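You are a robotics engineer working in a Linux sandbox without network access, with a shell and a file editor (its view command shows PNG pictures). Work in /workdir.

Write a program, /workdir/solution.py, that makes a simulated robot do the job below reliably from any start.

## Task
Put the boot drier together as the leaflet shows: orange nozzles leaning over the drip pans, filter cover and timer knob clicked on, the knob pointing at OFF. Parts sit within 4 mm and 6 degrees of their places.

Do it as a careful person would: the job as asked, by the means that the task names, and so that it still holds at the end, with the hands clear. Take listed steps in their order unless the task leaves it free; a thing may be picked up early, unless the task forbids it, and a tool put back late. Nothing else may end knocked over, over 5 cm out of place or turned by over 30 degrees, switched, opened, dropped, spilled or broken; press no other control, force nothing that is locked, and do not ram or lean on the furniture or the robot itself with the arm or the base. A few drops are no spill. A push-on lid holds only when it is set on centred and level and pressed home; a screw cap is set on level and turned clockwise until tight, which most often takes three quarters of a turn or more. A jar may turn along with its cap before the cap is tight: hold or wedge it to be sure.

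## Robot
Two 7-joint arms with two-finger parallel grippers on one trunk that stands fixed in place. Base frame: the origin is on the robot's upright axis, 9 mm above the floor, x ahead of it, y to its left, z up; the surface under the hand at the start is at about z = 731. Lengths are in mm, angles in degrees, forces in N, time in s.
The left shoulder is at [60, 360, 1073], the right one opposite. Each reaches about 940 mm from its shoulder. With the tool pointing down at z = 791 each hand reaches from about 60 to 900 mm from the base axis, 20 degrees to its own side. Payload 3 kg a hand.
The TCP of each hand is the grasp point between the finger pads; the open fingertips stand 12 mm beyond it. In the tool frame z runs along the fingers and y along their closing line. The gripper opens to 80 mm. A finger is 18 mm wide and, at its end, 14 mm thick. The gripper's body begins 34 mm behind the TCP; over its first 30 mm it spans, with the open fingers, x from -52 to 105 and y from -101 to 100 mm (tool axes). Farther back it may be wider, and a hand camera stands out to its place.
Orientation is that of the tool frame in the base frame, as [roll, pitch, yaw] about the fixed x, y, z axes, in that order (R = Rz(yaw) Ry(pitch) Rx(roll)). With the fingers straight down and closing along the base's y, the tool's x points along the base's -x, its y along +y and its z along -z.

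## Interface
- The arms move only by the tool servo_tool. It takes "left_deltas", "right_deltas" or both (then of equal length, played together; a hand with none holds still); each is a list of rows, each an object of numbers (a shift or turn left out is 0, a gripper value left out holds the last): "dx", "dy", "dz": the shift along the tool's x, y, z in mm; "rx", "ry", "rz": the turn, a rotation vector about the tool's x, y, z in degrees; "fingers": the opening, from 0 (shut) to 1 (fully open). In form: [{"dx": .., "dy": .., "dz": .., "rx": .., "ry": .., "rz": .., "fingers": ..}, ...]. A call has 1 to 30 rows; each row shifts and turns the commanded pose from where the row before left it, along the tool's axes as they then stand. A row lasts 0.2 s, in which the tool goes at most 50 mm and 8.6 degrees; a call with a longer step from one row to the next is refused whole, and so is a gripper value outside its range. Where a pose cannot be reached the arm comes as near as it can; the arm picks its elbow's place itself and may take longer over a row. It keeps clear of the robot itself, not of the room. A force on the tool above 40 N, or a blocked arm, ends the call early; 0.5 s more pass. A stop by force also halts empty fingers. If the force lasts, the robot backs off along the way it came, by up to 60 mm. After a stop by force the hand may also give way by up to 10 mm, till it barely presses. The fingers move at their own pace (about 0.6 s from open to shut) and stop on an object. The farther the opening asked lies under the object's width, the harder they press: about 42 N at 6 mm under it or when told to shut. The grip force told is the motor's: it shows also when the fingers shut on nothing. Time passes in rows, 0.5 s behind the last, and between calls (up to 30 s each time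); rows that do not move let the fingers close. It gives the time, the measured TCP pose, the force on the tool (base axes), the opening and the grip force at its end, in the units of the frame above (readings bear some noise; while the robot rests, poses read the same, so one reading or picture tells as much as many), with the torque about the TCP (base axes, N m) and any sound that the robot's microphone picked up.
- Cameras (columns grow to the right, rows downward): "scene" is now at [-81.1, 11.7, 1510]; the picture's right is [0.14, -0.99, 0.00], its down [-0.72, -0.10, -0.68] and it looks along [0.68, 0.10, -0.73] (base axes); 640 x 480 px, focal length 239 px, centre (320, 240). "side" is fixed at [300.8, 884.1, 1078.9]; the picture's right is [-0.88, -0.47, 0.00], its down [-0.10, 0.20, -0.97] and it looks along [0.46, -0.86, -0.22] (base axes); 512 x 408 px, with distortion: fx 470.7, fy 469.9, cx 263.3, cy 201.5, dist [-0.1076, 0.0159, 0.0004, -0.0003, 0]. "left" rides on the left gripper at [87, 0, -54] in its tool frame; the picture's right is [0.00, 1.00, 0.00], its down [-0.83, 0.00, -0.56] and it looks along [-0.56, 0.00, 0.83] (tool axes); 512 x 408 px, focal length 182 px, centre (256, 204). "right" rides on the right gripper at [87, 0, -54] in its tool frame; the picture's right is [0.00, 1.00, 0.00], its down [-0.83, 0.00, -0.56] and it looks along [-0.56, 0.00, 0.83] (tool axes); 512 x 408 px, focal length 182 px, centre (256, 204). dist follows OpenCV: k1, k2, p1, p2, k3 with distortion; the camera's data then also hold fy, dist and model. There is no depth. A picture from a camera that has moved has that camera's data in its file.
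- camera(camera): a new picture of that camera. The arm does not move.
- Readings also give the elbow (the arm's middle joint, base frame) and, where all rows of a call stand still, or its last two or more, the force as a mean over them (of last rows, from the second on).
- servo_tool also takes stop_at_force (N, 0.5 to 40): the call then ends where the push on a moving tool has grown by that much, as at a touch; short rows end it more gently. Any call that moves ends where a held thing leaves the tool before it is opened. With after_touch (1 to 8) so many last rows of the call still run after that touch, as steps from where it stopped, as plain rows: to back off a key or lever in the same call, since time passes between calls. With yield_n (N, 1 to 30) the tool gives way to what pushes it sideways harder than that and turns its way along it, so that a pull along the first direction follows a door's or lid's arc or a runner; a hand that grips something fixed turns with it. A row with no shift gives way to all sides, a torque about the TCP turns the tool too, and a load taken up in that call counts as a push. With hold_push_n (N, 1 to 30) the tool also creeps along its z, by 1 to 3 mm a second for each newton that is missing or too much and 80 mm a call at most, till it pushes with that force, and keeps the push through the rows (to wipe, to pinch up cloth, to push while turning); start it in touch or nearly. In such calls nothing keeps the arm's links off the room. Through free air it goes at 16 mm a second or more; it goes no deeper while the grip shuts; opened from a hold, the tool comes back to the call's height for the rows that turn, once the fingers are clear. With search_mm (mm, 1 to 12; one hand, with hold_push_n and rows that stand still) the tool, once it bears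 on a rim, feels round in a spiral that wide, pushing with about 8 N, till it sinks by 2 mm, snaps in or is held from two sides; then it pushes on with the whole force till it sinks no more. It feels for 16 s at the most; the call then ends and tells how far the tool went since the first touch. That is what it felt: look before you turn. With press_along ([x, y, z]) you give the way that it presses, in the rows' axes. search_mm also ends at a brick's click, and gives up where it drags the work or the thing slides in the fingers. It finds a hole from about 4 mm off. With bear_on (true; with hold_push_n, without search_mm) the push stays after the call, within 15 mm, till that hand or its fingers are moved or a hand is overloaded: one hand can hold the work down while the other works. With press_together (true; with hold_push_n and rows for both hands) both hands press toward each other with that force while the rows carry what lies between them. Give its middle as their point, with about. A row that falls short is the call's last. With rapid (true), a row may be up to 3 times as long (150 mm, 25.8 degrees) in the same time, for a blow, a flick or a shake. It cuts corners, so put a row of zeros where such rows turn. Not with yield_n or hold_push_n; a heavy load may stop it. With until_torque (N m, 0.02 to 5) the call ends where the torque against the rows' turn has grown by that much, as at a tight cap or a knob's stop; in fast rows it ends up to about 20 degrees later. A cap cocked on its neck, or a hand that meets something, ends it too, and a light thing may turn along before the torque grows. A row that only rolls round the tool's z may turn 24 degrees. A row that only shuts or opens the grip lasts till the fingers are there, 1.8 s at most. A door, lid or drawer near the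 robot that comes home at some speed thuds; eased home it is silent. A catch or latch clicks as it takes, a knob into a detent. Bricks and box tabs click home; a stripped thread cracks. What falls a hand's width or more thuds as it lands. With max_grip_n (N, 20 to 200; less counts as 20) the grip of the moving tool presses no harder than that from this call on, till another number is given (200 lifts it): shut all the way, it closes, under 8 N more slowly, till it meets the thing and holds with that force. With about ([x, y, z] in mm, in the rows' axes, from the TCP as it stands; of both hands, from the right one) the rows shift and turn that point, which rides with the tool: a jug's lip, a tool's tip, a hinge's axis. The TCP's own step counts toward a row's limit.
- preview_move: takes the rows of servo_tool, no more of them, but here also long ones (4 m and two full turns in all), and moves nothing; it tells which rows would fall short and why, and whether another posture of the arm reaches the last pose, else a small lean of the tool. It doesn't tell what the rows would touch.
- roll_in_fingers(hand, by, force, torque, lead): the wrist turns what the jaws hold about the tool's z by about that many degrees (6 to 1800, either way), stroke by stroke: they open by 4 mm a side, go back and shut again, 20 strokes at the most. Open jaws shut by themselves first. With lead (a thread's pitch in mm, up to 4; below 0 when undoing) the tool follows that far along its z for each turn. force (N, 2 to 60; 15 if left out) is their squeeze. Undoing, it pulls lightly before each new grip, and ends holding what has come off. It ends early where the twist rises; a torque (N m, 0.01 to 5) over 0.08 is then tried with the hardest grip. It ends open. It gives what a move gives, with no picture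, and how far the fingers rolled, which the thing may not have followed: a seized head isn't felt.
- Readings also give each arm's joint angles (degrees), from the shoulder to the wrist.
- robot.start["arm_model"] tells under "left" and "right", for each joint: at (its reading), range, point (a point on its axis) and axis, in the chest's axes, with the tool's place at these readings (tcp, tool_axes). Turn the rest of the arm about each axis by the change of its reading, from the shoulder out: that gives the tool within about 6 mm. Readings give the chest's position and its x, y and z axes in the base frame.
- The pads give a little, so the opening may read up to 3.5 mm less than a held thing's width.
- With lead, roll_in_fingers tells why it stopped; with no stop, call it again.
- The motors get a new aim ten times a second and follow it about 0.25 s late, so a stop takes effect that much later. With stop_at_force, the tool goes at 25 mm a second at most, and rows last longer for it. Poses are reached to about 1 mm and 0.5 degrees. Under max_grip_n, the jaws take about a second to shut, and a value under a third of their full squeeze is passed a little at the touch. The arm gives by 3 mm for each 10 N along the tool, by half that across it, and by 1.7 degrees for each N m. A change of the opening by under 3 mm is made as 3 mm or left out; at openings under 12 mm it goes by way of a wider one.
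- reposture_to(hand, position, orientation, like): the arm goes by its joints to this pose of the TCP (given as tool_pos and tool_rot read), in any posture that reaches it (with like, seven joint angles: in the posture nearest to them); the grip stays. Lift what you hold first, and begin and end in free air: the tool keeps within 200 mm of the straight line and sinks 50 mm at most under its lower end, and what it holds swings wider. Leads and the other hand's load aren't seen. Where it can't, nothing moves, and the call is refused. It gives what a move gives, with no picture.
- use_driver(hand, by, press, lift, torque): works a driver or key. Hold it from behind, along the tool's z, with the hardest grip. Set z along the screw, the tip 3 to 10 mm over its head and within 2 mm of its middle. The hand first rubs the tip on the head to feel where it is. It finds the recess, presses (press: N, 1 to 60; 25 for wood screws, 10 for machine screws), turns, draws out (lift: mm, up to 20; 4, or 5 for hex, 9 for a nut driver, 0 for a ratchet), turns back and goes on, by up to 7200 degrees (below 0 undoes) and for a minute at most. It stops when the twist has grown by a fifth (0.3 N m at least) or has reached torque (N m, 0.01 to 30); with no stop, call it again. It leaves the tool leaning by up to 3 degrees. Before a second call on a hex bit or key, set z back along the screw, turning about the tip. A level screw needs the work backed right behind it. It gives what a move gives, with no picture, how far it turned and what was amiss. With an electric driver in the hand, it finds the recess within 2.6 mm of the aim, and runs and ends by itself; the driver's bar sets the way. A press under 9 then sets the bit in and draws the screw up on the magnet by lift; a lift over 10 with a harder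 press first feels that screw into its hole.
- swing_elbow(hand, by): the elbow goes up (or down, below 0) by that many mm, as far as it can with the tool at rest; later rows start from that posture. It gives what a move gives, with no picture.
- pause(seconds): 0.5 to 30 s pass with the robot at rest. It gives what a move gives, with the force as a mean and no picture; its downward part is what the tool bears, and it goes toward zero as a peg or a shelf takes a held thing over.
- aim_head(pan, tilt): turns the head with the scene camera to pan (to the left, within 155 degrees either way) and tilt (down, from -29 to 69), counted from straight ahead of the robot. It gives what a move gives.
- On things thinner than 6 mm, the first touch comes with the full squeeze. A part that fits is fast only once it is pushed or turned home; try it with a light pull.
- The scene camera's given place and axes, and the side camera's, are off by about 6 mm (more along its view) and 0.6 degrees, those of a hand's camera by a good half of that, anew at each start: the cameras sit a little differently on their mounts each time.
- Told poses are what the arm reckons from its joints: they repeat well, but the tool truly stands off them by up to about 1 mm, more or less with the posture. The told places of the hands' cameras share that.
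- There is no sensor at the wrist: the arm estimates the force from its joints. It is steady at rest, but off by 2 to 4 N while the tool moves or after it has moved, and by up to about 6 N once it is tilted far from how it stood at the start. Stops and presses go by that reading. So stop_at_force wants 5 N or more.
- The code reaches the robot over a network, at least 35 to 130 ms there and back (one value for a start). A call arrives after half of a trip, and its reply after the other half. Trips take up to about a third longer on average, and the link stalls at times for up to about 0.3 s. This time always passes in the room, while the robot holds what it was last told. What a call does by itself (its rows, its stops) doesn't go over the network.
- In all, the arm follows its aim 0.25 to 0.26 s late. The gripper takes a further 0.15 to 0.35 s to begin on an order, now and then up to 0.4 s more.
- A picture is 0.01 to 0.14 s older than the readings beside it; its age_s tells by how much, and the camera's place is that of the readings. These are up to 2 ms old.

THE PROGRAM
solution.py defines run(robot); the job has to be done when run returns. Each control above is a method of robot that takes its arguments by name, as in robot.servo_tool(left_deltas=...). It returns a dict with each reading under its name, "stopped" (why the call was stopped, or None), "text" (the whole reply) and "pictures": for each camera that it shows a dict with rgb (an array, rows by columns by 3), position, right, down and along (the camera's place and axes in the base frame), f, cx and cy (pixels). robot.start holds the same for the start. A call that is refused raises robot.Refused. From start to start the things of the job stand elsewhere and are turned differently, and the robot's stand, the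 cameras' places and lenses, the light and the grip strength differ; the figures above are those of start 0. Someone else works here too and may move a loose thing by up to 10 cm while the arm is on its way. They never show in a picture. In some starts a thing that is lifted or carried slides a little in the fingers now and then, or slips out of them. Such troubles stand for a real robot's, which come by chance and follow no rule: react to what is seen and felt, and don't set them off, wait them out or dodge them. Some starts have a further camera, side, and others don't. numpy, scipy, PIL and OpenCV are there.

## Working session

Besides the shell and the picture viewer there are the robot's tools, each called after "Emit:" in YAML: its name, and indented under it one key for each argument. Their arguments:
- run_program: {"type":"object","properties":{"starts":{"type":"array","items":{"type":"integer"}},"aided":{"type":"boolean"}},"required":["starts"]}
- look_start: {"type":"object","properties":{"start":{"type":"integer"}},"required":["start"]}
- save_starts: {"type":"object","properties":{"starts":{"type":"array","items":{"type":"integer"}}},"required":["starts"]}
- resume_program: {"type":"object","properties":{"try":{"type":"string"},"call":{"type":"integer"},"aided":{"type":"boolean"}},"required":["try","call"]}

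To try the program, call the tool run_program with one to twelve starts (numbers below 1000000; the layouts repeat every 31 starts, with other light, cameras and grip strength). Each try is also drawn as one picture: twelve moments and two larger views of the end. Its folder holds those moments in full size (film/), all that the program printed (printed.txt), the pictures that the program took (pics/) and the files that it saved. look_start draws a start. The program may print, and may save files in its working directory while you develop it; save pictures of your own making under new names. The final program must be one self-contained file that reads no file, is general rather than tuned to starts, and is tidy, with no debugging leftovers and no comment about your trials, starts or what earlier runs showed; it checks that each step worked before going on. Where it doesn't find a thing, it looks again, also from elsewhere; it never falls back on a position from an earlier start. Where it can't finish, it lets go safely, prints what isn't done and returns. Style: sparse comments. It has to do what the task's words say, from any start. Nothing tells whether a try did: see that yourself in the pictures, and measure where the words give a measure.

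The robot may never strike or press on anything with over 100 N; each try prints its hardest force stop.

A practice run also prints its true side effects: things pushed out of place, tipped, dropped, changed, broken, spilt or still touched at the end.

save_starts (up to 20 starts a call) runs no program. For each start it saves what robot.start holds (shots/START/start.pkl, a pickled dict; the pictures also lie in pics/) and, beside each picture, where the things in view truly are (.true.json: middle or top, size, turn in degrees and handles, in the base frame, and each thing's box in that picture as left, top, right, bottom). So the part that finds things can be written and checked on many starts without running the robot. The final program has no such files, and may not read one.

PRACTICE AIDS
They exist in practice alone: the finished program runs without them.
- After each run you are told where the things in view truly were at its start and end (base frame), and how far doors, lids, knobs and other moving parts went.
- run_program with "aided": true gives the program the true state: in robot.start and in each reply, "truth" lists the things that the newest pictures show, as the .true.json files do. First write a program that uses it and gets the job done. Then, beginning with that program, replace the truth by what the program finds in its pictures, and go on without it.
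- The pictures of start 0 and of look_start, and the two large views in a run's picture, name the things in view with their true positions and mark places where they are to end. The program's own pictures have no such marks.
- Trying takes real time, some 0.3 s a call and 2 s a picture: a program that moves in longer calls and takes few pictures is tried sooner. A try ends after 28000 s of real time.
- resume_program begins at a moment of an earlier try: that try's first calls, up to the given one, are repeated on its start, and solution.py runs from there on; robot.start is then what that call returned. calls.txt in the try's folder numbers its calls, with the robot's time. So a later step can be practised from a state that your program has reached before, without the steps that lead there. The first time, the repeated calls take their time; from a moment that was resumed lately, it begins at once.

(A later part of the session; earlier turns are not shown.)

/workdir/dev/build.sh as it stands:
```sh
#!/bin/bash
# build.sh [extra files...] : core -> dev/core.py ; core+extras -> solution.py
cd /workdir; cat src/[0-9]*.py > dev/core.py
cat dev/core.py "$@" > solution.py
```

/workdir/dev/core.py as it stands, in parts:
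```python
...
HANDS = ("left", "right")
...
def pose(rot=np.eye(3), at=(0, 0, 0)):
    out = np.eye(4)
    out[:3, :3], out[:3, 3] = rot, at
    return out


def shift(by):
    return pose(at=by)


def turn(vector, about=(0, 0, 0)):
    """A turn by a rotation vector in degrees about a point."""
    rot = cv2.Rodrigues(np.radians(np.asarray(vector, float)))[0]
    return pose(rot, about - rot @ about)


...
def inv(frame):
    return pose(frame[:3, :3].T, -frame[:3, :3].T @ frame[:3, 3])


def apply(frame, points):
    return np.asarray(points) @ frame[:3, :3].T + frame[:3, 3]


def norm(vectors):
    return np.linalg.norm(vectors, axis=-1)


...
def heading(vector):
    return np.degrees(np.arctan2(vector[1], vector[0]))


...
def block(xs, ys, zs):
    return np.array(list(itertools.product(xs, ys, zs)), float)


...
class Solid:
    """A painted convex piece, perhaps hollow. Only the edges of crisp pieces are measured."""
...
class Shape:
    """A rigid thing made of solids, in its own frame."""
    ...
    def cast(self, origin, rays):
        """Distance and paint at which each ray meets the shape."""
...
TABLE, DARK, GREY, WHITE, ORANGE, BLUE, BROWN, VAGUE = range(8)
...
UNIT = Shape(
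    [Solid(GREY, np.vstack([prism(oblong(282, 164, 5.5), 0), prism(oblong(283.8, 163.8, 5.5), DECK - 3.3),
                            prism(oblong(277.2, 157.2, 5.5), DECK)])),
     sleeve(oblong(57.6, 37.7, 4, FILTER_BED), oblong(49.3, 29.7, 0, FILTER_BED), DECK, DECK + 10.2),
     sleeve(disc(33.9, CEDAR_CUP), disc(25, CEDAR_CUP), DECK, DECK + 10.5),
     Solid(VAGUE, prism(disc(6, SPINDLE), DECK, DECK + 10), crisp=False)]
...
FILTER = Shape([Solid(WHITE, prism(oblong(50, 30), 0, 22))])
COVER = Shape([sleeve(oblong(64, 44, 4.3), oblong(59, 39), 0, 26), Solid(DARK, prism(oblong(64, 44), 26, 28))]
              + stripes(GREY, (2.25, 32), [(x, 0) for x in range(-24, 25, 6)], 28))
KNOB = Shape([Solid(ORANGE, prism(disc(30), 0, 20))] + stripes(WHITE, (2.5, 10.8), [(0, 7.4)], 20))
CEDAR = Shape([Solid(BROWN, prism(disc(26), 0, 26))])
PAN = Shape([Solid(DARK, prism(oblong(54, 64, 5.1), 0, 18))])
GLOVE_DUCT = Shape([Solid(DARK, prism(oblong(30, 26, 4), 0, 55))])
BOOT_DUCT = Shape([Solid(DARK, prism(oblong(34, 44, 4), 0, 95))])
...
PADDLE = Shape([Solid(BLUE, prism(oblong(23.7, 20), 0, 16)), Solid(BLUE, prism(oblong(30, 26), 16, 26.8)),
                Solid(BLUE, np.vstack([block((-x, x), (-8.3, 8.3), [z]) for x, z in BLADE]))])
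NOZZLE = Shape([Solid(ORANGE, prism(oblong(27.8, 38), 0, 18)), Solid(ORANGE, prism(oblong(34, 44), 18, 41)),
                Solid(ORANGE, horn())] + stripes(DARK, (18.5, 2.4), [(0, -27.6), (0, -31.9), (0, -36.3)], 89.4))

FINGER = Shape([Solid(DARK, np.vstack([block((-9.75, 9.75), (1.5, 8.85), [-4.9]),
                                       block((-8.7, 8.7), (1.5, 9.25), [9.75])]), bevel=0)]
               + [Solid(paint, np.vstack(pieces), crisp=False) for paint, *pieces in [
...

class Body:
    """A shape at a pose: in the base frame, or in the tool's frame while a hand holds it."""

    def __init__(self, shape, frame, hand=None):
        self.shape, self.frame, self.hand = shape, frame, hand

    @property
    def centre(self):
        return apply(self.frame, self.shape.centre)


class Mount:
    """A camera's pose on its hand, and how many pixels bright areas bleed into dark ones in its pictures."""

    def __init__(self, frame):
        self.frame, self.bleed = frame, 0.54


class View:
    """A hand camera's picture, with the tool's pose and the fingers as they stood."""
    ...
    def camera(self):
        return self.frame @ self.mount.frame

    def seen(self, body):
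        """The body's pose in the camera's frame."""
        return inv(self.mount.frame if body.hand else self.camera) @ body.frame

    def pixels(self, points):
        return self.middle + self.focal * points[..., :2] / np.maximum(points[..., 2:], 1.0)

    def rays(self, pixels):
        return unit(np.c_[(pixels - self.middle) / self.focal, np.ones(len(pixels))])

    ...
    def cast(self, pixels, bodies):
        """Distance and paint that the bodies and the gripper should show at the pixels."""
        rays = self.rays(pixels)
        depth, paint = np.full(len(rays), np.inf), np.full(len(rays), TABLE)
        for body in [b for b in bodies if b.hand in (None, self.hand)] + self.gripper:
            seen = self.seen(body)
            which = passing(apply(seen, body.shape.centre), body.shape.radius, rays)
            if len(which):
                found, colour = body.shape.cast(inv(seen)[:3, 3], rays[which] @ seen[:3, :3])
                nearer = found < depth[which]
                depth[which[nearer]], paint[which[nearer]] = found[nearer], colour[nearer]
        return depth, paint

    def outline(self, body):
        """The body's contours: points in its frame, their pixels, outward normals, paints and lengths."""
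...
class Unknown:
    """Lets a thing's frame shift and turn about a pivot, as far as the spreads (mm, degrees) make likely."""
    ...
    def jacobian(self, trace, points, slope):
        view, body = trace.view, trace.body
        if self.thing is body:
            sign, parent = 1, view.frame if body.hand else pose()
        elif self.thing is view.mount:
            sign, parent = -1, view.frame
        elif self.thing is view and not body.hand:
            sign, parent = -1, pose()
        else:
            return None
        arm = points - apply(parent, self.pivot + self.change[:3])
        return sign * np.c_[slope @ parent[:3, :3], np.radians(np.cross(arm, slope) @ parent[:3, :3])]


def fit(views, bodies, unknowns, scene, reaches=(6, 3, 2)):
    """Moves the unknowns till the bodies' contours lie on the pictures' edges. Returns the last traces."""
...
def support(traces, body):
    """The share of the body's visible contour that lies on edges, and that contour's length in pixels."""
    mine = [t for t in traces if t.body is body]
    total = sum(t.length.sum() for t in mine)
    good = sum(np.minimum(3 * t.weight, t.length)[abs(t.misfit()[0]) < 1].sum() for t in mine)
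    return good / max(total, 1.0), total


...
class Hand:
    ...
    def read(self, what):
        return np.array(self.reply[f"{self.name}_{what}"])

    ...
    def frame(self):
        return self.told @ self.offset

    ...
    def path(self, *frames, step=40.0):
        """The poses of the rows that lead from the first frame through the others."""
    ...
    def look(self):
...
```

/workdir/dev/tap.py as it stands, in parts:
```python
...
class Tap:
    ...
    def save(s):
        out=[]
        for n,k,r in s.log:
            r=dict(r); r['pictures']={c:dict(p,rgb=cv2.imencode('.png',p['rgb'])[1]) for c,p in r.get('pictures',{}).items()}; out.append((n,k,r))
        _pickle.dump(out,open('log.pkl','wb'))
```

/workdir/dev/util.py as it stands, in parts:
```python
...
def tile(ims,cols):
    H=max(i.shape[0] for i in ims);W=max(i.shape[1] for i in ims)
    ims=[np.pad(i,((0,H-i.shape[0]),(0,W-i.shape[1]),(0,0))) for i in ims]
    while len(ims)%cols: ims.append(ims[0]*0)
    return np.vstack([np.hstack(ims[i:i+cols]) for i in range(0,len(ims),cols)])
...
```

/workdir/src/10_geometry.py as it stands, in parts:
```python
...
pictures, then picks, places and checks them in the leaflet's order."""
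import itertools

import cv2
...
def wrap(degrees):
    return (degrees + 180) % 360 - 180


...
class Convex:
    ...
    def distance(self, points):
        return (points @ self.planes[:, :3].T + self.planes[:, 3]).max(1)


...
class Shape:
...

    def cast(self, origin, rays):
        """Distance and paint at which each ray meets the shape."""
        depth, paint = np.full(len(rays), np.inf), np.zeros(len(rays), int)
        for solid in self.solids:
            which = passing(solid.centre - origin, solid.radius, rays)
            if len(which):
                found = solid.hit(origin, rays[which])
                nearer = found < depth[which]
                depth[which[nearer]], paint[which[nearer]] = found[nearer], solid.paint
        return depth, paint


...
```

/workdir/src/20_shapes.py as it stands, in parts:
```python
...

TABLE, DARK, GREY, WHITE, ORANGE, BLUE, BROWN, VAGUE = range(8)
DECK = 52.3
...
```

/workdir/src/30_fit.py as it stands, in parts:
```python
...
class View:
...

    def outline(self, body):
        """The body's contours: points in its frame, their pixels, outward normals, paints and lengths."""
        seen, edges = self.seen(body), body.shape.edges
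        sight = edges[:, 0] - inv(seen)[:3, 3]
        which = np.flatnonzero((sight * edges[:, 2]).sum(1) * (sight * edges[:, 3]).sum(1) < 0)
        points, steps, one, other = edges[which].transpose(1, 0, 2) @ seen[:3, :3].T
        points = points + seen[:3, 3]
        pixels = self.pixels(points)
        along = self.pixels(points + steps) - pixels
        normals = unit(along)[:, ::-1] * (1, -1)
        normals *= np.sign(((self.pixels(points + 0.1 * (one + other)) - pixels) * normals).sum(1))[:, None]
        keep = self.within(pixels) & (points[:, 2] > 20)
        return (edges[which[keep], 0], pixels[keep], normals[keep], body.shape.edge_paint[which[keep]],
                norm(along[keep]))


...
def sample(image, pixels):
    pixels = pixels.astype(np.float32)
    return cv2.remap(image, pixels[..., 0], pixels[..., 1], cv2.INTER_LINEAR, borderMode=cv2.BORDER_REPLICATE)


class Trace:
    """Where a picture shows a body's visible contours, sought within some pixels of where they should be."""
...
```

```bash
cd /workdir && export OMP_NUM_THREADS=1 && python3 - <<'E'
p='/workdir/src/30_fit.py'; s=open(p).read()
a=s.index('class Body:'); b=s.index('class Mount:')
s=s[:a]+'''class Body:
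    """A shape at a pose: in the base frame, or in the frame of the hand or body that carries it."""

    def __init__(self, shape, frame, parent=None):
        self.shape, self.frame, self.parent = shape, frame, parent

    @property
    def world(self):
        return self.parent.frame @ self.frame if self.parent else self.frame

    @property
    def centre(self):
        return apply(self.world, self.shape.centre)

    def attach(self, parent):
        self.frame, self.parent = inv(parent.frame) @ self.world if parent else self.world, parent


'''+s[b:]
s=s.replace("return inv(self.mount.frame if body.hand else self.camera) @ body.frame","return inv(self.mount.frame) @ body.frame if body.parent is self.hand else inv(self.camera) @ body.world")
s=s.replace("for body in [b for b in bodies if b.hand in (None, self.hand)] + self.gripper:","for body in bodies + self.gripper:")
a=s.index('        if self.thing is body:'); b=s.index('        arm = points')
s=s[:a]+'''        held = body.parent is view.hand
        if self.thing is body:
            sign, parent = 1, view.frame if held else body.world @ inv(body.frame)
        elif self.thing is body.parent:
            sign, parent = 1, pose()
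        elif self.thing is view.mount:
            sign, parent = -1, view.frame
        elif self.thing is view and not held:
            sign, parent = -1, pose()
        else:
            return None
'''+s[b:]
open(p,'w').write(s)
p='/workdir/src/20_shapes.py'; s=open(p).read()
s=s.replace('''
FINGER = Shape''','''LEAFLET = Shape([Solid(WHITE, np.vstack([block((-210, 210), (-96, -90), [0]), block((-210, 210), (44, 50), [264])])),
                 Solid(WHITE, block((-210, 210), (-93, 96), (0, 3)))])

FINGER = Shape''',1)
open(p,'w').write(s)
E
dev/build.sh; cat > dev/d.py <<'E'
import sys; sys.path.insert(0,'/workdir/dev')
from core import *
import core
from util import tile
import pickle,time,glob,types
np.set_printoptions(precision=2,suppress=True,linewidth=190)
SH={'drier unit':UNIT,'boot duct':BOOT_DUCT,'glove duct':GLOVE_DUCT,'boot nozzle':NOZZLE,'glove paddle':PADDLE,'drip pan':PAN,'air filter':FILTER,'cedar block':CEDAR,'filter cover':COVER,'timer knob':KNOB,'leaflet':LEAFLET}
NM={id(v):k for k,v in SH.items()}
def tbody(t):
    sh=SH[t['name']]; b=Body(sh,shift([*t['centre'][:2],t['foot_top_z'][0]])@turn(Z*t['yaw'])@shift(-sh.centre*[1,1,0])); b.name=t['name']; return b
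def readlog(d):
    L=pickle.load(open(d+'/log.pkl','rb'))
    for n,k,r in L:
        for p in r['pictures'].values(): p['rgb']=cv2.imdecode(p['rgb'],1)
    return L
class Fake:
    Refused=type('Refused',(Exception,),{})
    def __init__(s,L): s.L=L; s.start=L[0][2]; s.i=0
    def __getattr__(s,name):
        def call(**kw):
            s.i+=1
            assert s.L[s.i][0]==name,(s.i,name,s.L[s.i][0])
            return s.L[s.i][2]
        return call
def load(d):
    L=readlog(d); f=Fake(L); hands={h:Hand(f,h) for h in HANDS}; views=[]; th={}
    for i,(n,k,r) in enumerate(L):
        if len(views)<8:
            for t in r.get('truth') or []:
                if t['name'] in SH: th[t['name'],tuple(t['centre'])]=t
        if n=='camera': f.i=i-2; v=hands[k['camera']].look(); v.call=i; v.truth=r.get('truth'); views.append(v)
    return [tbody(t) for t in th.values()],list(hands.values()),views
def draw(view,bodies,scene,k=3,crop=None,pad=8):
    im=cv2.resize(np.clip(view.rgb[:,:,::-1],0,255).astype(np.uint8),None,fx=k,fy=k,interpolation=cv2.INTER_CUBIC)
    for b in bodies:
        pts,px,n,_,_=view.outline(b)
        if not len(px): continue
        vis=view.cast(px,scene)[0]>norm(apply(view.seen(b),pts))-3
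        for q in px[vis]: cv2.circle(im,tuple(((q+.5)*k*16-8).astype(int)),14,(0,255,0),-1,cv2.LINE_AA,4)
    if crop is not None:
        px=view.pixels(apply(view.seen(crop),crop.shape.corners)); a=np.maximum(px.min(0)-pad,0)*k; b=(px.max(0)+pad)*k
        im=im[int(a[1]):int(b[1]),int(a[0]):int(b[0])]
    return im[::-1,::-1].copy()
E
cat > dev/t5.py <<'E'
from d import *
out=[]
for d in sorted(glob.glob('runs/009_*')):
    scene,hands,views=load(d); t0=time.time()
    um=[Unknown(h.mount,(4,4,4,.35,.35,.35)) for h in hands]
    fit(views,[],um,[],(14,8,4))
    f0=[u.change.copy() for u in um]
    ub=[Unknown(b,(1,1,.4,.1,.1,1)) for b in scene if b.shape is not LEAFLET]
    tr=fit(views,[u.thing for u in ub],um+ub,scene,(4,2))
    print(d[14:],len(scene),'%.1f'%(time.time()-t0),[(u.change-f)[:3] for u,f in zip(um,f0)],np.array([support(tr,u.thing)[0] for u in ub]).min().round(2),[(b.frame[:2,3],round(heading(b.frame[:3,0]))) for b in scene if b.shape is LEAFLET])
    for v in views:
        px=np.mgrid[0:512:2,0:340:2].reshape(2,-1).T.astype(float)
        dep,pa=v.cast(px,scene); dg=v.cast(px,[b for b in scene if b.shape is LEAFLET])[0]; pa[np.isfinite(dg)]=VAGUE
        r=v.rays(px)@v.camera[:3,:3].T; g=v.camera[:3,3]+r*((scene[0].frame[2,3]-v.camera[2,3])/r[:,2:])
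        c=scene[0].frame[:3,3]; pa[(pa==TABLE)&((abs(g[:,0]-620)>280)|(abs(g[:,1]-c[1])>330))]=VAGUE
        P=pa.reshape(256,170); ok=(ndimage.minimum_filter(P,3)==ndimage.maximum_filter(P,3)).ravel()&(pa!=VAGUE)
        out.append(np.c_[v.rgb[px[ok,1].astype(int),px[ok,0].astype(int)],pa[ok]])
np.save('dev/cols.npy',np.vstack(out).astype(np.float32))
E
python3 dev/t5.py
```

```text
0 16 0.7 [array([ 1.43, -2.48,  1.62]), array([ 0.02, -0.33,  0.16])] 0.54 [(array([1075., -154.]), -97)]
12 16 0.7 [array([-0.22, -0.03, -0.68]), array([-0.32, -0.62, -0.38])] 0.64 [(array([ 886., -387.]), -106)]
17 16 0.6 [array([-0.06,  0.37, -0.54]), array([-0.38, -0.78, -0.39])] 0.7 [(array([1073.,  238.]), -76)]
18 16 0.7 [array([ 0.23,  0.98, -0.24]), array([-0.05, -0.52,  0.15])] 0.74 [(array([ 979., -397.]), -84)]
21 16 0.7 [array([ 0.1 , -0.2 , -0.36]), array([-0.28, -0.44, -0.43])] 0.79 [(array([1020., -285.]), -100)]
24 16 0.7 [array([ 0.28, -0.19,  0.  ]), array([-9.19,  1.16,  2.73])] 0.65 [(array([1036., -178.]), -86)]
26 16 0.7 [array([-0.1 ,  0.59, -0.4 ]), array([-0.37, -0.1 , -0.59])] 0.78 [(array([ 975., -250.]), -100)]
28 16 0.7 [array([-0.1 , -0.33, -0.43]), array([-0.1 , -0.46, -0.01])] 0.68 [(array([1072., -169.]), -88)]
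29 16 0.7 [array([-0.43, -0.33, -0.71]), array([-0.12, -0.68, -0.24])] 0.81 [(array([1042., -186.]), -83)]
3 16 0.7 [array([-0.07,  0.23, -0.35]), array([-0.05,  0.03, -0.01])] 0.78 [(array([ 993., -279.]), -91)]
7 16 0.7 [array([0.1 , 0.53, 0.04]), array([-0.17, -0.53, -0.09])] 0.7 [(array([1041., -338.]), -100)]
8 16 0.7 [array([-0.13,  0.41, -0.55]), array([0.2 , 0.23, 0.2 ])] 0.66 [(array([1022., -208.]), -101)]
```

```bash
cd /workdir && export OMP_NUM_THREADS=1 && cat > dev/t6.py <<'E'
from d import *
C=np.load('dev/cols.npy')
for p,n in enumerate('TABLE DARK GREY WHITE ORANGE BLUE BROWN'.split()):
    c=C[C[:,3]==p,:3]+8; r,g,b=c.T
    q=[1,10,50,90,99]
    print(n,len(c),'max',np.percentile(c.max(1)-8,q).round(),'r/g',np.percentile(np.log(r/g),q),'b/g',np.percentile(np.log(b/g),q))
ims=[]
for s,i in((12,7),(17,1),(24,5),(3,3),(21,6),(7,4)):
    scene,hands,views=load(f'runs/009_start{s}')
    um=[Unknown(h.mount,(4,4,4,.35,.35,.35)) for h in hands]
    fit(views,[],um,[],(14,8,4));fit(views,[b for b in scene if b.shape is not LEAFLET],um,scene,(4,2))
    ims.append(cv2.resize(draw(views[i],[b for b in scene if b.shape is LEAFLET],scene,2),None,fx=.55,fy=.55,interpolation=cv2.INTER_AREA))
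cv2.imwrite('pics/m1.png',tile(ims,3))
E
python3 dev/t6.py
```

```text
TABLE 723622 max [ 87. 139. 171. 186. 202.] r/g [0.03 0.05 0.06 0.08 0.11] b/g [-0.45 -0.4  -0.35 -0.31 -0.28]
DARK 60999 max [ 0.  5. 25. 56. 89.] r/g [-0.22 -0.11 -0.04  0.04  0.14] b/g [-0.4  -0.2  -0.01  0.09  0.23]
GREY 82113 max [ 32.  94. 154. 180. 202.] r/g [-0.08 -0.06 -0.04 -0.02  0.01] b/g [-0.2  -0.08 -0.04  0.    0.04]
WHITE 4603 max [ 35.  94. 167. 193. 214.] r/g [-0.05 -0.03 -0.    0.02  0.03] b/g [-0.16 -0.12 -0.09 -0.06 -0.02]
ORANGE 16703 max [ 44.  82. 156. 201. 221.] r/g [0.3  0.41 0.59 0.7  0.79] b/g [-1.18 -0.94 -0.77 -0.59 -0.44]
BLUE 14757 max [ 20.  41.  90. 150. 186.] r/g [-0.86 -0.58 -0.45 -0.29 -0.12] b/g [0.05 0.21 0.33 0.44 0.59]
BROWN 1301 max [ 18.  47. 150. 180. 199.] r/g [0.16 0.2  0.24 0.36 0.56] b/g [-0.74 -0.5  -0.35 -0.29 -0.25]
```

View /workdir/pics/m1.png

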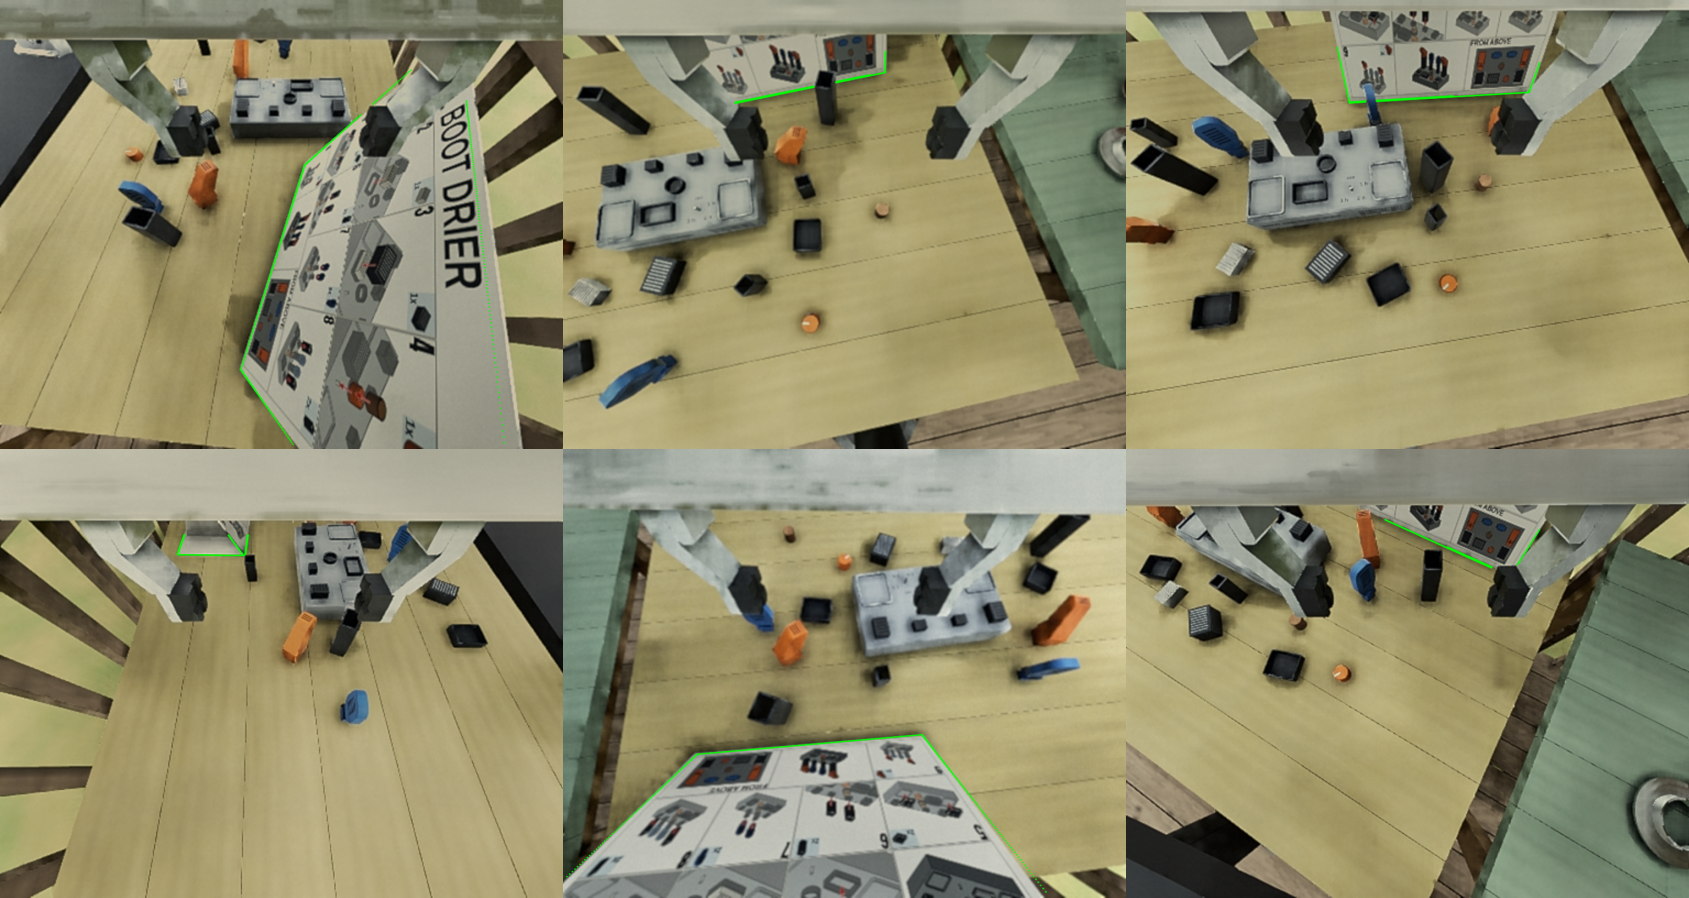

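```bash
cd /workdir && export OMP_NUM_THREADS=1 && python3 - <<'E'
p='/workdir/src/20_shapes.py'; s=open(p).read()
a=s.index('LEAFLET = Shape'); b=s.index('FINGER = Shape')
s=s[:a]+'''LEAFLET = Shape([Solid(WHITE, np.vstack([block((-210, 210), (-96, -90), [0]), block((-210, 210), (54, 60), [264])])),
                 Solid(WHITE, block((-210, 210), (-93, 96), (0, 3))),
                 Solid(VAGUE, np.vstack([block((-195, 195), (-90, 92), [3]), block((-195, 195), [58], [260])]),
                       crisp=False)])

'''+s[b:]
open(p,'w').write(s)
p='/workdir/src/10_geometry.py'; s=open(p).read()
s=s.replace("import itertools\n","import functools\nimport itertools\n")
s=s.replace('''    def cast(self, origin, rays):
''','''    @functools.cached_property
    def skin(self):
        """Points just inside and just outside the surface."""
        thick = 3 + self.radius / 15
        points = np.random.default_rng(0).uniform(self.low - 2 * thick, self.high + 2 * thick, (8000, 3))
        depth = np.min([s.outer.distance(points) for s in self.solids], axis=0) / thick
        return points[(depth > -1.3) & (depth < -0.2)][:150], points[(depth > 0.2) & (depth < 1.3)][:150]

    def cast(self, origin, rays):
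''')
open(p,'w').write(s)
p='/workdir/src/30_fit.py'; s=open(p).read()
s=s.replace('''    def outline(self, body):''','''    @functools.cached_property
    def paints(self):
        """Each pixel's paint, judged by its colour."""
        rgb = cv2.GaussianBlur(self.rgb, (3, 3), 0.6)
        red, green, blue = np.log(rgb + 8).transpose(2, 0, 1)
        warm, cool, light = red - green, blue - green, rgb.max(2)
        coarse = np.mgrid[2:rgb.shape[0]:4, 2:rgb.shape[1]:4]
        hidden = np.isfinite(self.cast(coarse.reshape(2, -1).T[:, ::-1], [])[0]).reshape(coarse.shape[1:])
        rules = {HIDDEN: ndimage.binary_dilation(hidden, border_value=1).repeat(4, 0).repeat(4, 1),
                 ORANGE: (warm > 0.28) & (cool < -0.52), BROWN: (warm > 0.15) & (cool < -0.22),
                 BLUE: (warm < -0.2) & (cool > 0.1), TABLE: (warm > -0.02) & (cool < -0.21) & (light > 55),
                 DARK: light < 80, GREY: abs(warm) < 0.11}
        return np.select(list(rules.values()), list(rules), VAGUE).astype(np.uint8)

    def paint_at(self, points):
        column, row = self.pixels(apply(inv(self.camera), points)).round().astype(int).T
        return self.paints[row.clip(0, len(self.paints) - 1), column.clip(0, len(self.paints[0]) - 1)]

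    def outline(self, body):''')
open(p,'w').write(s)
p='/workdir/src/20_shapes.py'; s=open(p).read()
s=s.replace("BROWN, VAGUE = range(8)","BROWN, VAGUE, HIDDEN = range(9)")
open(p,'w').write(s)
E
cat > src/35_seek.py <<'E'
def find_fingers(views):
    """Finds where a camera really sits on its hand from the fingertips in its pictures."""
    view, mount = views[0], views[0].mount
    light = np.median([v.rgb.mean(2) for v in views], axis=0)
    moves = block(*[np.arange(-15, 15.1, 1.25)] * 3)
    score = 0
    for finger in view.fingers:
        trace = Trace(view, finger, [], 1)
        pixels = view.pixels(apply(view.seen(finger), trace.points) - moves[:, None])
        score += (sample(light, pixels + 2 * trace.normals) - 2 * sample(light, pixels - 2 * trace.normals)).sum(1)
    mount.frame = mount.frame @ shift(moves[score.argmax()])
    fit(views, [], [Unknown(mount, (2, 2, 2, 0.1, 0.1, 0.1))], [], (4, 2))


def find_mark(views, knob):
    """Turns the knob's frame to where the pictures show its white line."""
    spins = np.arange(0, 360, 3)
    spokes = np.array([apply(turn(spin * Z), block([0], range(5, 12), [20])) for spin in spins])
    score = np.zeros(len(spins))
    for view in views:
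        colours = sample(view.rgb, view.pixels(apply(view.seen(knob), spokes)))
        pale = colours[..., 2] / (colours[..., 0] + 10)
        if np.percentile(pale, 70) < 0.45:
            score += np.median(pale, axis=1)
    knob.frame = knob.frame @ turn(spins[ndimage.gaussian_filter1d(score, 2, mode="wrap").argmax()] * Z)


class Volume:
    """The paints that some pictures show at the nodes of a grid in space."""
    LIKE = {DARK: {DARK: 1, GREY: 0.2}, GREY: {GREY: 1, DARK: 0.6}, WHITE: {GREY: 1, DARK: 0.2},
            ORANGE: {ORANGE: 1, BROWN: 0.2}, BLUE: {BLUE: 1, DARK: 0.2}, BROWN: {BROWN: 1, ORANGE: 0.1}}

    def __init__(self, views, low, high, pitch):
        self.low, self.pitch = np.array(low, float), pitch
        self.size = tuple(np.ceil((high - self.low) / pitch).astype(int))
        nodes = self.low + pitch * np.indices(self.size).reshape(3, -1).T
        self.counts = np.zeros((len(nodes), HIDDEN + 1), np.uint8)
        for view in views:
            self.counts[np.arange(len(nodes)), view.paint_at(nodes)] += 1
        self.seen = np.maximum(len(views) - self.counts[:, HIDDEN], min(len(views), 3)).astype(np.float32)

    def proposals(self, shape, stances, count):
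        """The poses, among all shifts and spins of the stances, at which the colours fit the shape best."""
        weights = {TABLE: -0.7, VAGUE: -0.3, **self.LIKE[shape.solids[0].paint]}
        votes = sum(self.counts[:, paint] * np.float32(w) for paint, w in weights.items()) / self.seen
        margin = int(shape.radius * 1.3 / self.pitch) + 2
        votes = np.pad(votes.clip(-0.2, 1).reshape(self.size), ((margin, margin), (margin, margin), (0, margin)))
        strides, found = np.array(votes.strides) // votes.itemsize, []
        for stance in stances:
            height = apply(stance, shape.centre)[2]
            cells = np.argwhere(votes[:, :, round((height - self.low[2]) / self.pitch)] > 0.3)
            if not len(cells):
                continue
            frames = [turn(spin * Z) @ stance for spin in np.arange(0, 360, 15 if shape.radius < 100 else 5)]
            frames = [shift(-apply(f, shape.centre) * (1, 1, 0)) @ f for f in frames]
            scores = np.zeros((len(cells), len(frames)))
            for (i, frame), (sign, points) in itertools.product(enumerate(frames), zip((1, -1), shape.skin)):
                steps = ((apply(frame, points) - self.low * Z) / self.pitch).round().astype(int)
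                steps = steps[steps[:, 2] >= 0] @ strides
                scores[:, i] += sign * votes.ravel()[(cells @ strides[:2])[:, None] + steps].mean(1)
            places = np.c_[self.low[:2] + (cells - margin) * self.pitch, np.zeros(len(cells))]
            for _ in range(count):
                cell, i = np.unravel_index(scores.argmax(), scores.shape)
                found.append((scores[cell, i], shift(places[cell]) @ frames[i]))
                scores[norm(places - places[cell]) < 0.7 * shape.radius] = 0
        return [(score, frame) for score, frame in sorted(found, key=lambda f: -f[0]) if score > 0.1]


E
dev/build.sh; cat > dev/t7.py <<'E'
from d import *
for d in sorted(glob.glob('runs/009_*')):
    scene,hands,views=load(d); t0=time.time()
    for h in hands: find_fingers([v for v in views if v.hand is h])
    z=scene[0].frame[2,3]; t1=time.time()
    V=Volume(views,(250,-800,740+5),(1250,900,740+270),10); V2=Volume(views,(250,-650,z+2),(1050,800,z+105),4); t2=time.time(); line=[]
    for n,sh in SH.items():
        T=[b for b in scene if b.shape is sh]; big=sh.radius>100
        P=(V if big else V2).proposals(sh,[shift(Z*(740 if big else z))],len(T)+1); o=[]
        for sc,f in P:
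            c=apply(f,sh.centre); b=min(T,key=lambda b:norm(b.centre-c)); e=norm((b.centre-c)[:2]); a=wrap(heading(f[:3,0])-heading(b.frame[:3,0]))
            if sh not in(NOZZLE,LEAFLET): a=wrap(2*a)/2
            o.append('%d'%(sc*100)+('x' if e>25 else ('(%d,%d)'%(e,a) if e>5 or (abs(a)>15 and sh not in(KNOB,CEDAR)) else '')))
        line.append(n.split()[-1][:4]+' '+' '.join(o))
    print(d[14:],' | '.join(line),'t %.1f %.1f %.1f'%(t1-t0,t2-t1,time.time()-t2))
E
python3 dev/t7.py
```

```text
0 unit 51(5,1) 37x | duct 71 63(5,61) 39x | duct 79 75 46x | nozz 66 65 19x | padd 71 63 13x | pan 70 65 41x | filt 59x 59 | bloc 64 28x | cove 78x 73x | knob 58 38(11,-87) | leaf 42x 41x t 0.2 1.1 1.1
12 unit 43(19,-1) 35x | duct 78 71(7,-31) 37x | duct 85 80(1,-36) 48x | nozz 77 62 | padd 82 62 18x | pan 75 68 47x | filt 75 43x | bloc 82 38x | cove 74x 73x | knob 61 35x | leaf 48x 38x t 0.2 1.2 1.2
17 unit 48x 37x | duct 73 71(0,24) 42x | duct 75(2,54) 70(3,56) 60x | nozz 64 42(8,0) 33x | padd 72 69 14x | pan 73 62 49x | filt 69 55x | bloc 78 32(13,4) | cove 75x 58x | knob 61 32x | leaf 40x 38x t 0.2 1.3 1.3
18 unit 41(12,1) 33x | duct 71 62(1,30) 42x | duct 75 73(1,-24) 43x | nozz 63 60 20x | padd 79 70 11x | pan 74 69 51x | filt 71 43x | bloc 73 31x | cove 70x 68x | knob 61 36(16,61) | leaf 39(17,-176) 35x t 0.2 1.3 1.5
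21 unit 43x 35x | duct 72 58 42x | duct 81 76(2,-68) 46x | nozz 71 69 30x | padd 86 72 20x | pan 69 68 51x | filt 71 43x | bloc 78 31x | cove 70x 70x | knob 63 34x | leaf 41x 37(18,-175) t 0.2 1.3 1.6
24 unit 40x 35x | duct 74 53(9,-52) 40x | duct 78(2,18) 76 42x | nozz 74 58(8,8) 31x | padd 70 64 22x | pan 72 69 46x | filt 71 49x | bloc 70 35x | cove 69x 68x | knob 60 36x | leaf 41(22,-174) 40x t 0.2 1.3 1.4
26 unit 44 34x | duct 79 58(3,17) 48x | duct 79 71(2,-80) 53x | nozz 71 62 13x | padd 71 64 15x | pan 77 67 40x | filt 65 43x | bloc 75 36x | cove 76x 75x | knob 61 34(14,-49) | leaf 41(11,10) 39x t 0.2 1.1 1.1
28 unit 53 35x | duct 74 61(5,70) 36x | duct 76 53(6,-56) 46x | nozz 63(5,-2) 59 28x | padd 78 74 17x | pan 71 67 49x | filt 77 44x | bloc 74 39x | cove 71x 67x | knob 55 36(13,5) | leaf 38x 35x t 0.2 1.1 0.9
29 unit 42x 35x | duct 67(3,24) 52(0,19) 42x | duct 79(3,44) 58(1,-67) 43x | nozz 68(6,-1) 64 22x | padd 73 62 13x | pan 65 60 57x | filt 56 45x | bloc 70 34x | cove 68x 62x | knob 64 36x | leaf 39x 39x t 0.1 1.0 0.8
3 unit 44(6,3) 33x | duct 79 77 46x | duct 78 73 57x | nozz 70 59 14x | padd 74 68 16x | pan 68 68 53x | filt 72 45x | bloc 74 42x | cove 69x 68x | knob 53 33x | leaf 44x 42(24,-179) t 0.1 1.0 0.8
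7 unit 42(21,9) 32x | duct 66 65 39x | duct 78 67 42x | nozz 67 61 16x | padd 74 67 15x | pan 72 71 52x | filt 72 52x | bloc 75 38x | cove 72x 69x | knob 60 35(13,84) | leaf 40x 35x t 0.1 1.1 1.4
8 unit 43(15,8) 35x | duct 72 69 36x | duct 73 72 45x | nozz 61 58 32x | padd 68 66 18x | pan 70 65 51x | filt 71 47x | bloc 64 33x | cove 70x 67x | knob 60 37x | leaf 39x 38x t 0.2 1.2 1.3
```

```bash
cd /workdir && export OMP_NUM_THREADS=1 && python3 - <<'E'
p='/workdir/src/35_seek.py'; s=open(p).read()
a=s.index('    LIKE = '); b=s.index('    def __init__')
s=s[:a]+'''    LIKE = {UNIT: {GREY: 1, DARK: 0.6}, LEAFLET: {GREY: 1, DARK: 0.5}, FILTER: {GREY: 1, DARK: 0.2},
            COVER: {DARK: 1, GREY: 0.8}, KNOB: {ORANGE: 1, BROWN: 0.3}, NOZZLE: {ORANGE: 1, BROWN: 0.3},
            PADDLE: {BLUE: 1}, CEDAR: {BROWN: 1, ORANGE: 0.1}}

'''+s[b:]
s=s.replace("{TABLE: -0.7, VAGUE: -0.3, **self.LIKE[shape.solids[0].paint]}","{TABLE: -2 if shape.radius > 100 else -0.7, **self.LIKE.get(shape, {DARK: 1})}")
s=s.replace("votes.clip(-0.2, 1)","votes.clip(weights[TABLE] / 3, 1)")
open(p,'w').write(s)
E
dev/build.sh; sed -i 's/        T=\[b for b in scene if b.shape is sh\]; big/        if sh not in(UNIT,LEAFLET,COVER): continue\n&/' dev/t7.py; python3 dev/t7.py
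```

```text
0 unit 81(5,1) 49x | cove 79x 74x | leaf 61x 46x t 0.2 1.3 0.5
12 unit 69 51x | cove 76x 75x | leaf 75x 49x t 0.2 1.4 0.6
17 unit 78(8,4) 50x | cove 75x 66 | leaf 56x 52x t 0.2 1.3 0.6
18 unit 64(12,1) 47x | cove 76 71x | leaf 60(17,-176) 51x t 0.2 1.2 0.4
21 unit 68(7,1) 48x | cove 71x 71x | leaf 56x 55(25,-180) t 0.2 1.0 0.5
24 unit 61x 53x | cove 73(5,-8) 71x | leaf 61(22,-179) 60x t 0.2 1.1 0.4
26 unit 70 48x | cove 77x 76x | leaf 64(18,-180) 56x t 0.1 1.0 0.4
28 unit 82 49x | cove 75 73x | leaf 55x 51x t 0.2 1.1 0.3
29 unit 63 47x | cove 69x 69 | leaf 56(18,-177) 53x t 0.1 1.1 0.4
3 unit 71(6,3) 50x | cove 72 70x | leaf 65(24,-179) 60x t 0.2 1.1 0.6
7 unit 65(17,9) 49x | cove 76 73x | leaf 56x 52(21,-180) t 0.2 1.1 0.5
8 unit 66(7,3) 50x | cove 71x 69 | leaf 57x 55x t 0.2 1.2 0.5
```

```bash
cd /workdir && export OMP_NUM_THREADS=1 && cat > dev/t8.py <<'E'
from d import *
ims=[]
for s in (0,12,24,7):
    scene,hands,views=load(f'runs/009_start{s}')
    for h in hands: find_fingers([v for v in views if v.hand is h])
    V=Volume(views,(250,-800,740+5),(1300,900,740+170),5)
    w={TABLE:-2,GREY:1,DARK:.6}
    votes=(sum(V.counts[:,p]*np.float32(x) for p,x in w.items())/V.seen).reshape(V.size)
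    for k in (0,9,20,32):
        im=cv2.applyColorMap(((votes[::-1,::-1,k].clip(-1,1)+1)*127).astype(np.uint8),cv2.COLORMAP_JET)
        for b in scene:
            if b.shape.radius>100:
                lo,hi=b.shape.low,b.shape.high; P=apply(b.frame,[[lo[0],lo[1],0],[hi[0],lo[1],0],[hi[0],hi[1],0],[lo[0],hi[1],0]])
                cv2.polylines(im,[np.c_[(895-P[:,1])/5,(1295-P[:,0])/5].round().astype(int)],True,(255,255,255))
        ims.append(im)
cv2.imwrite('pics/m1.png',tile(ims,4))
E
python3 dev/t8.py
```

```text
(no output)
```

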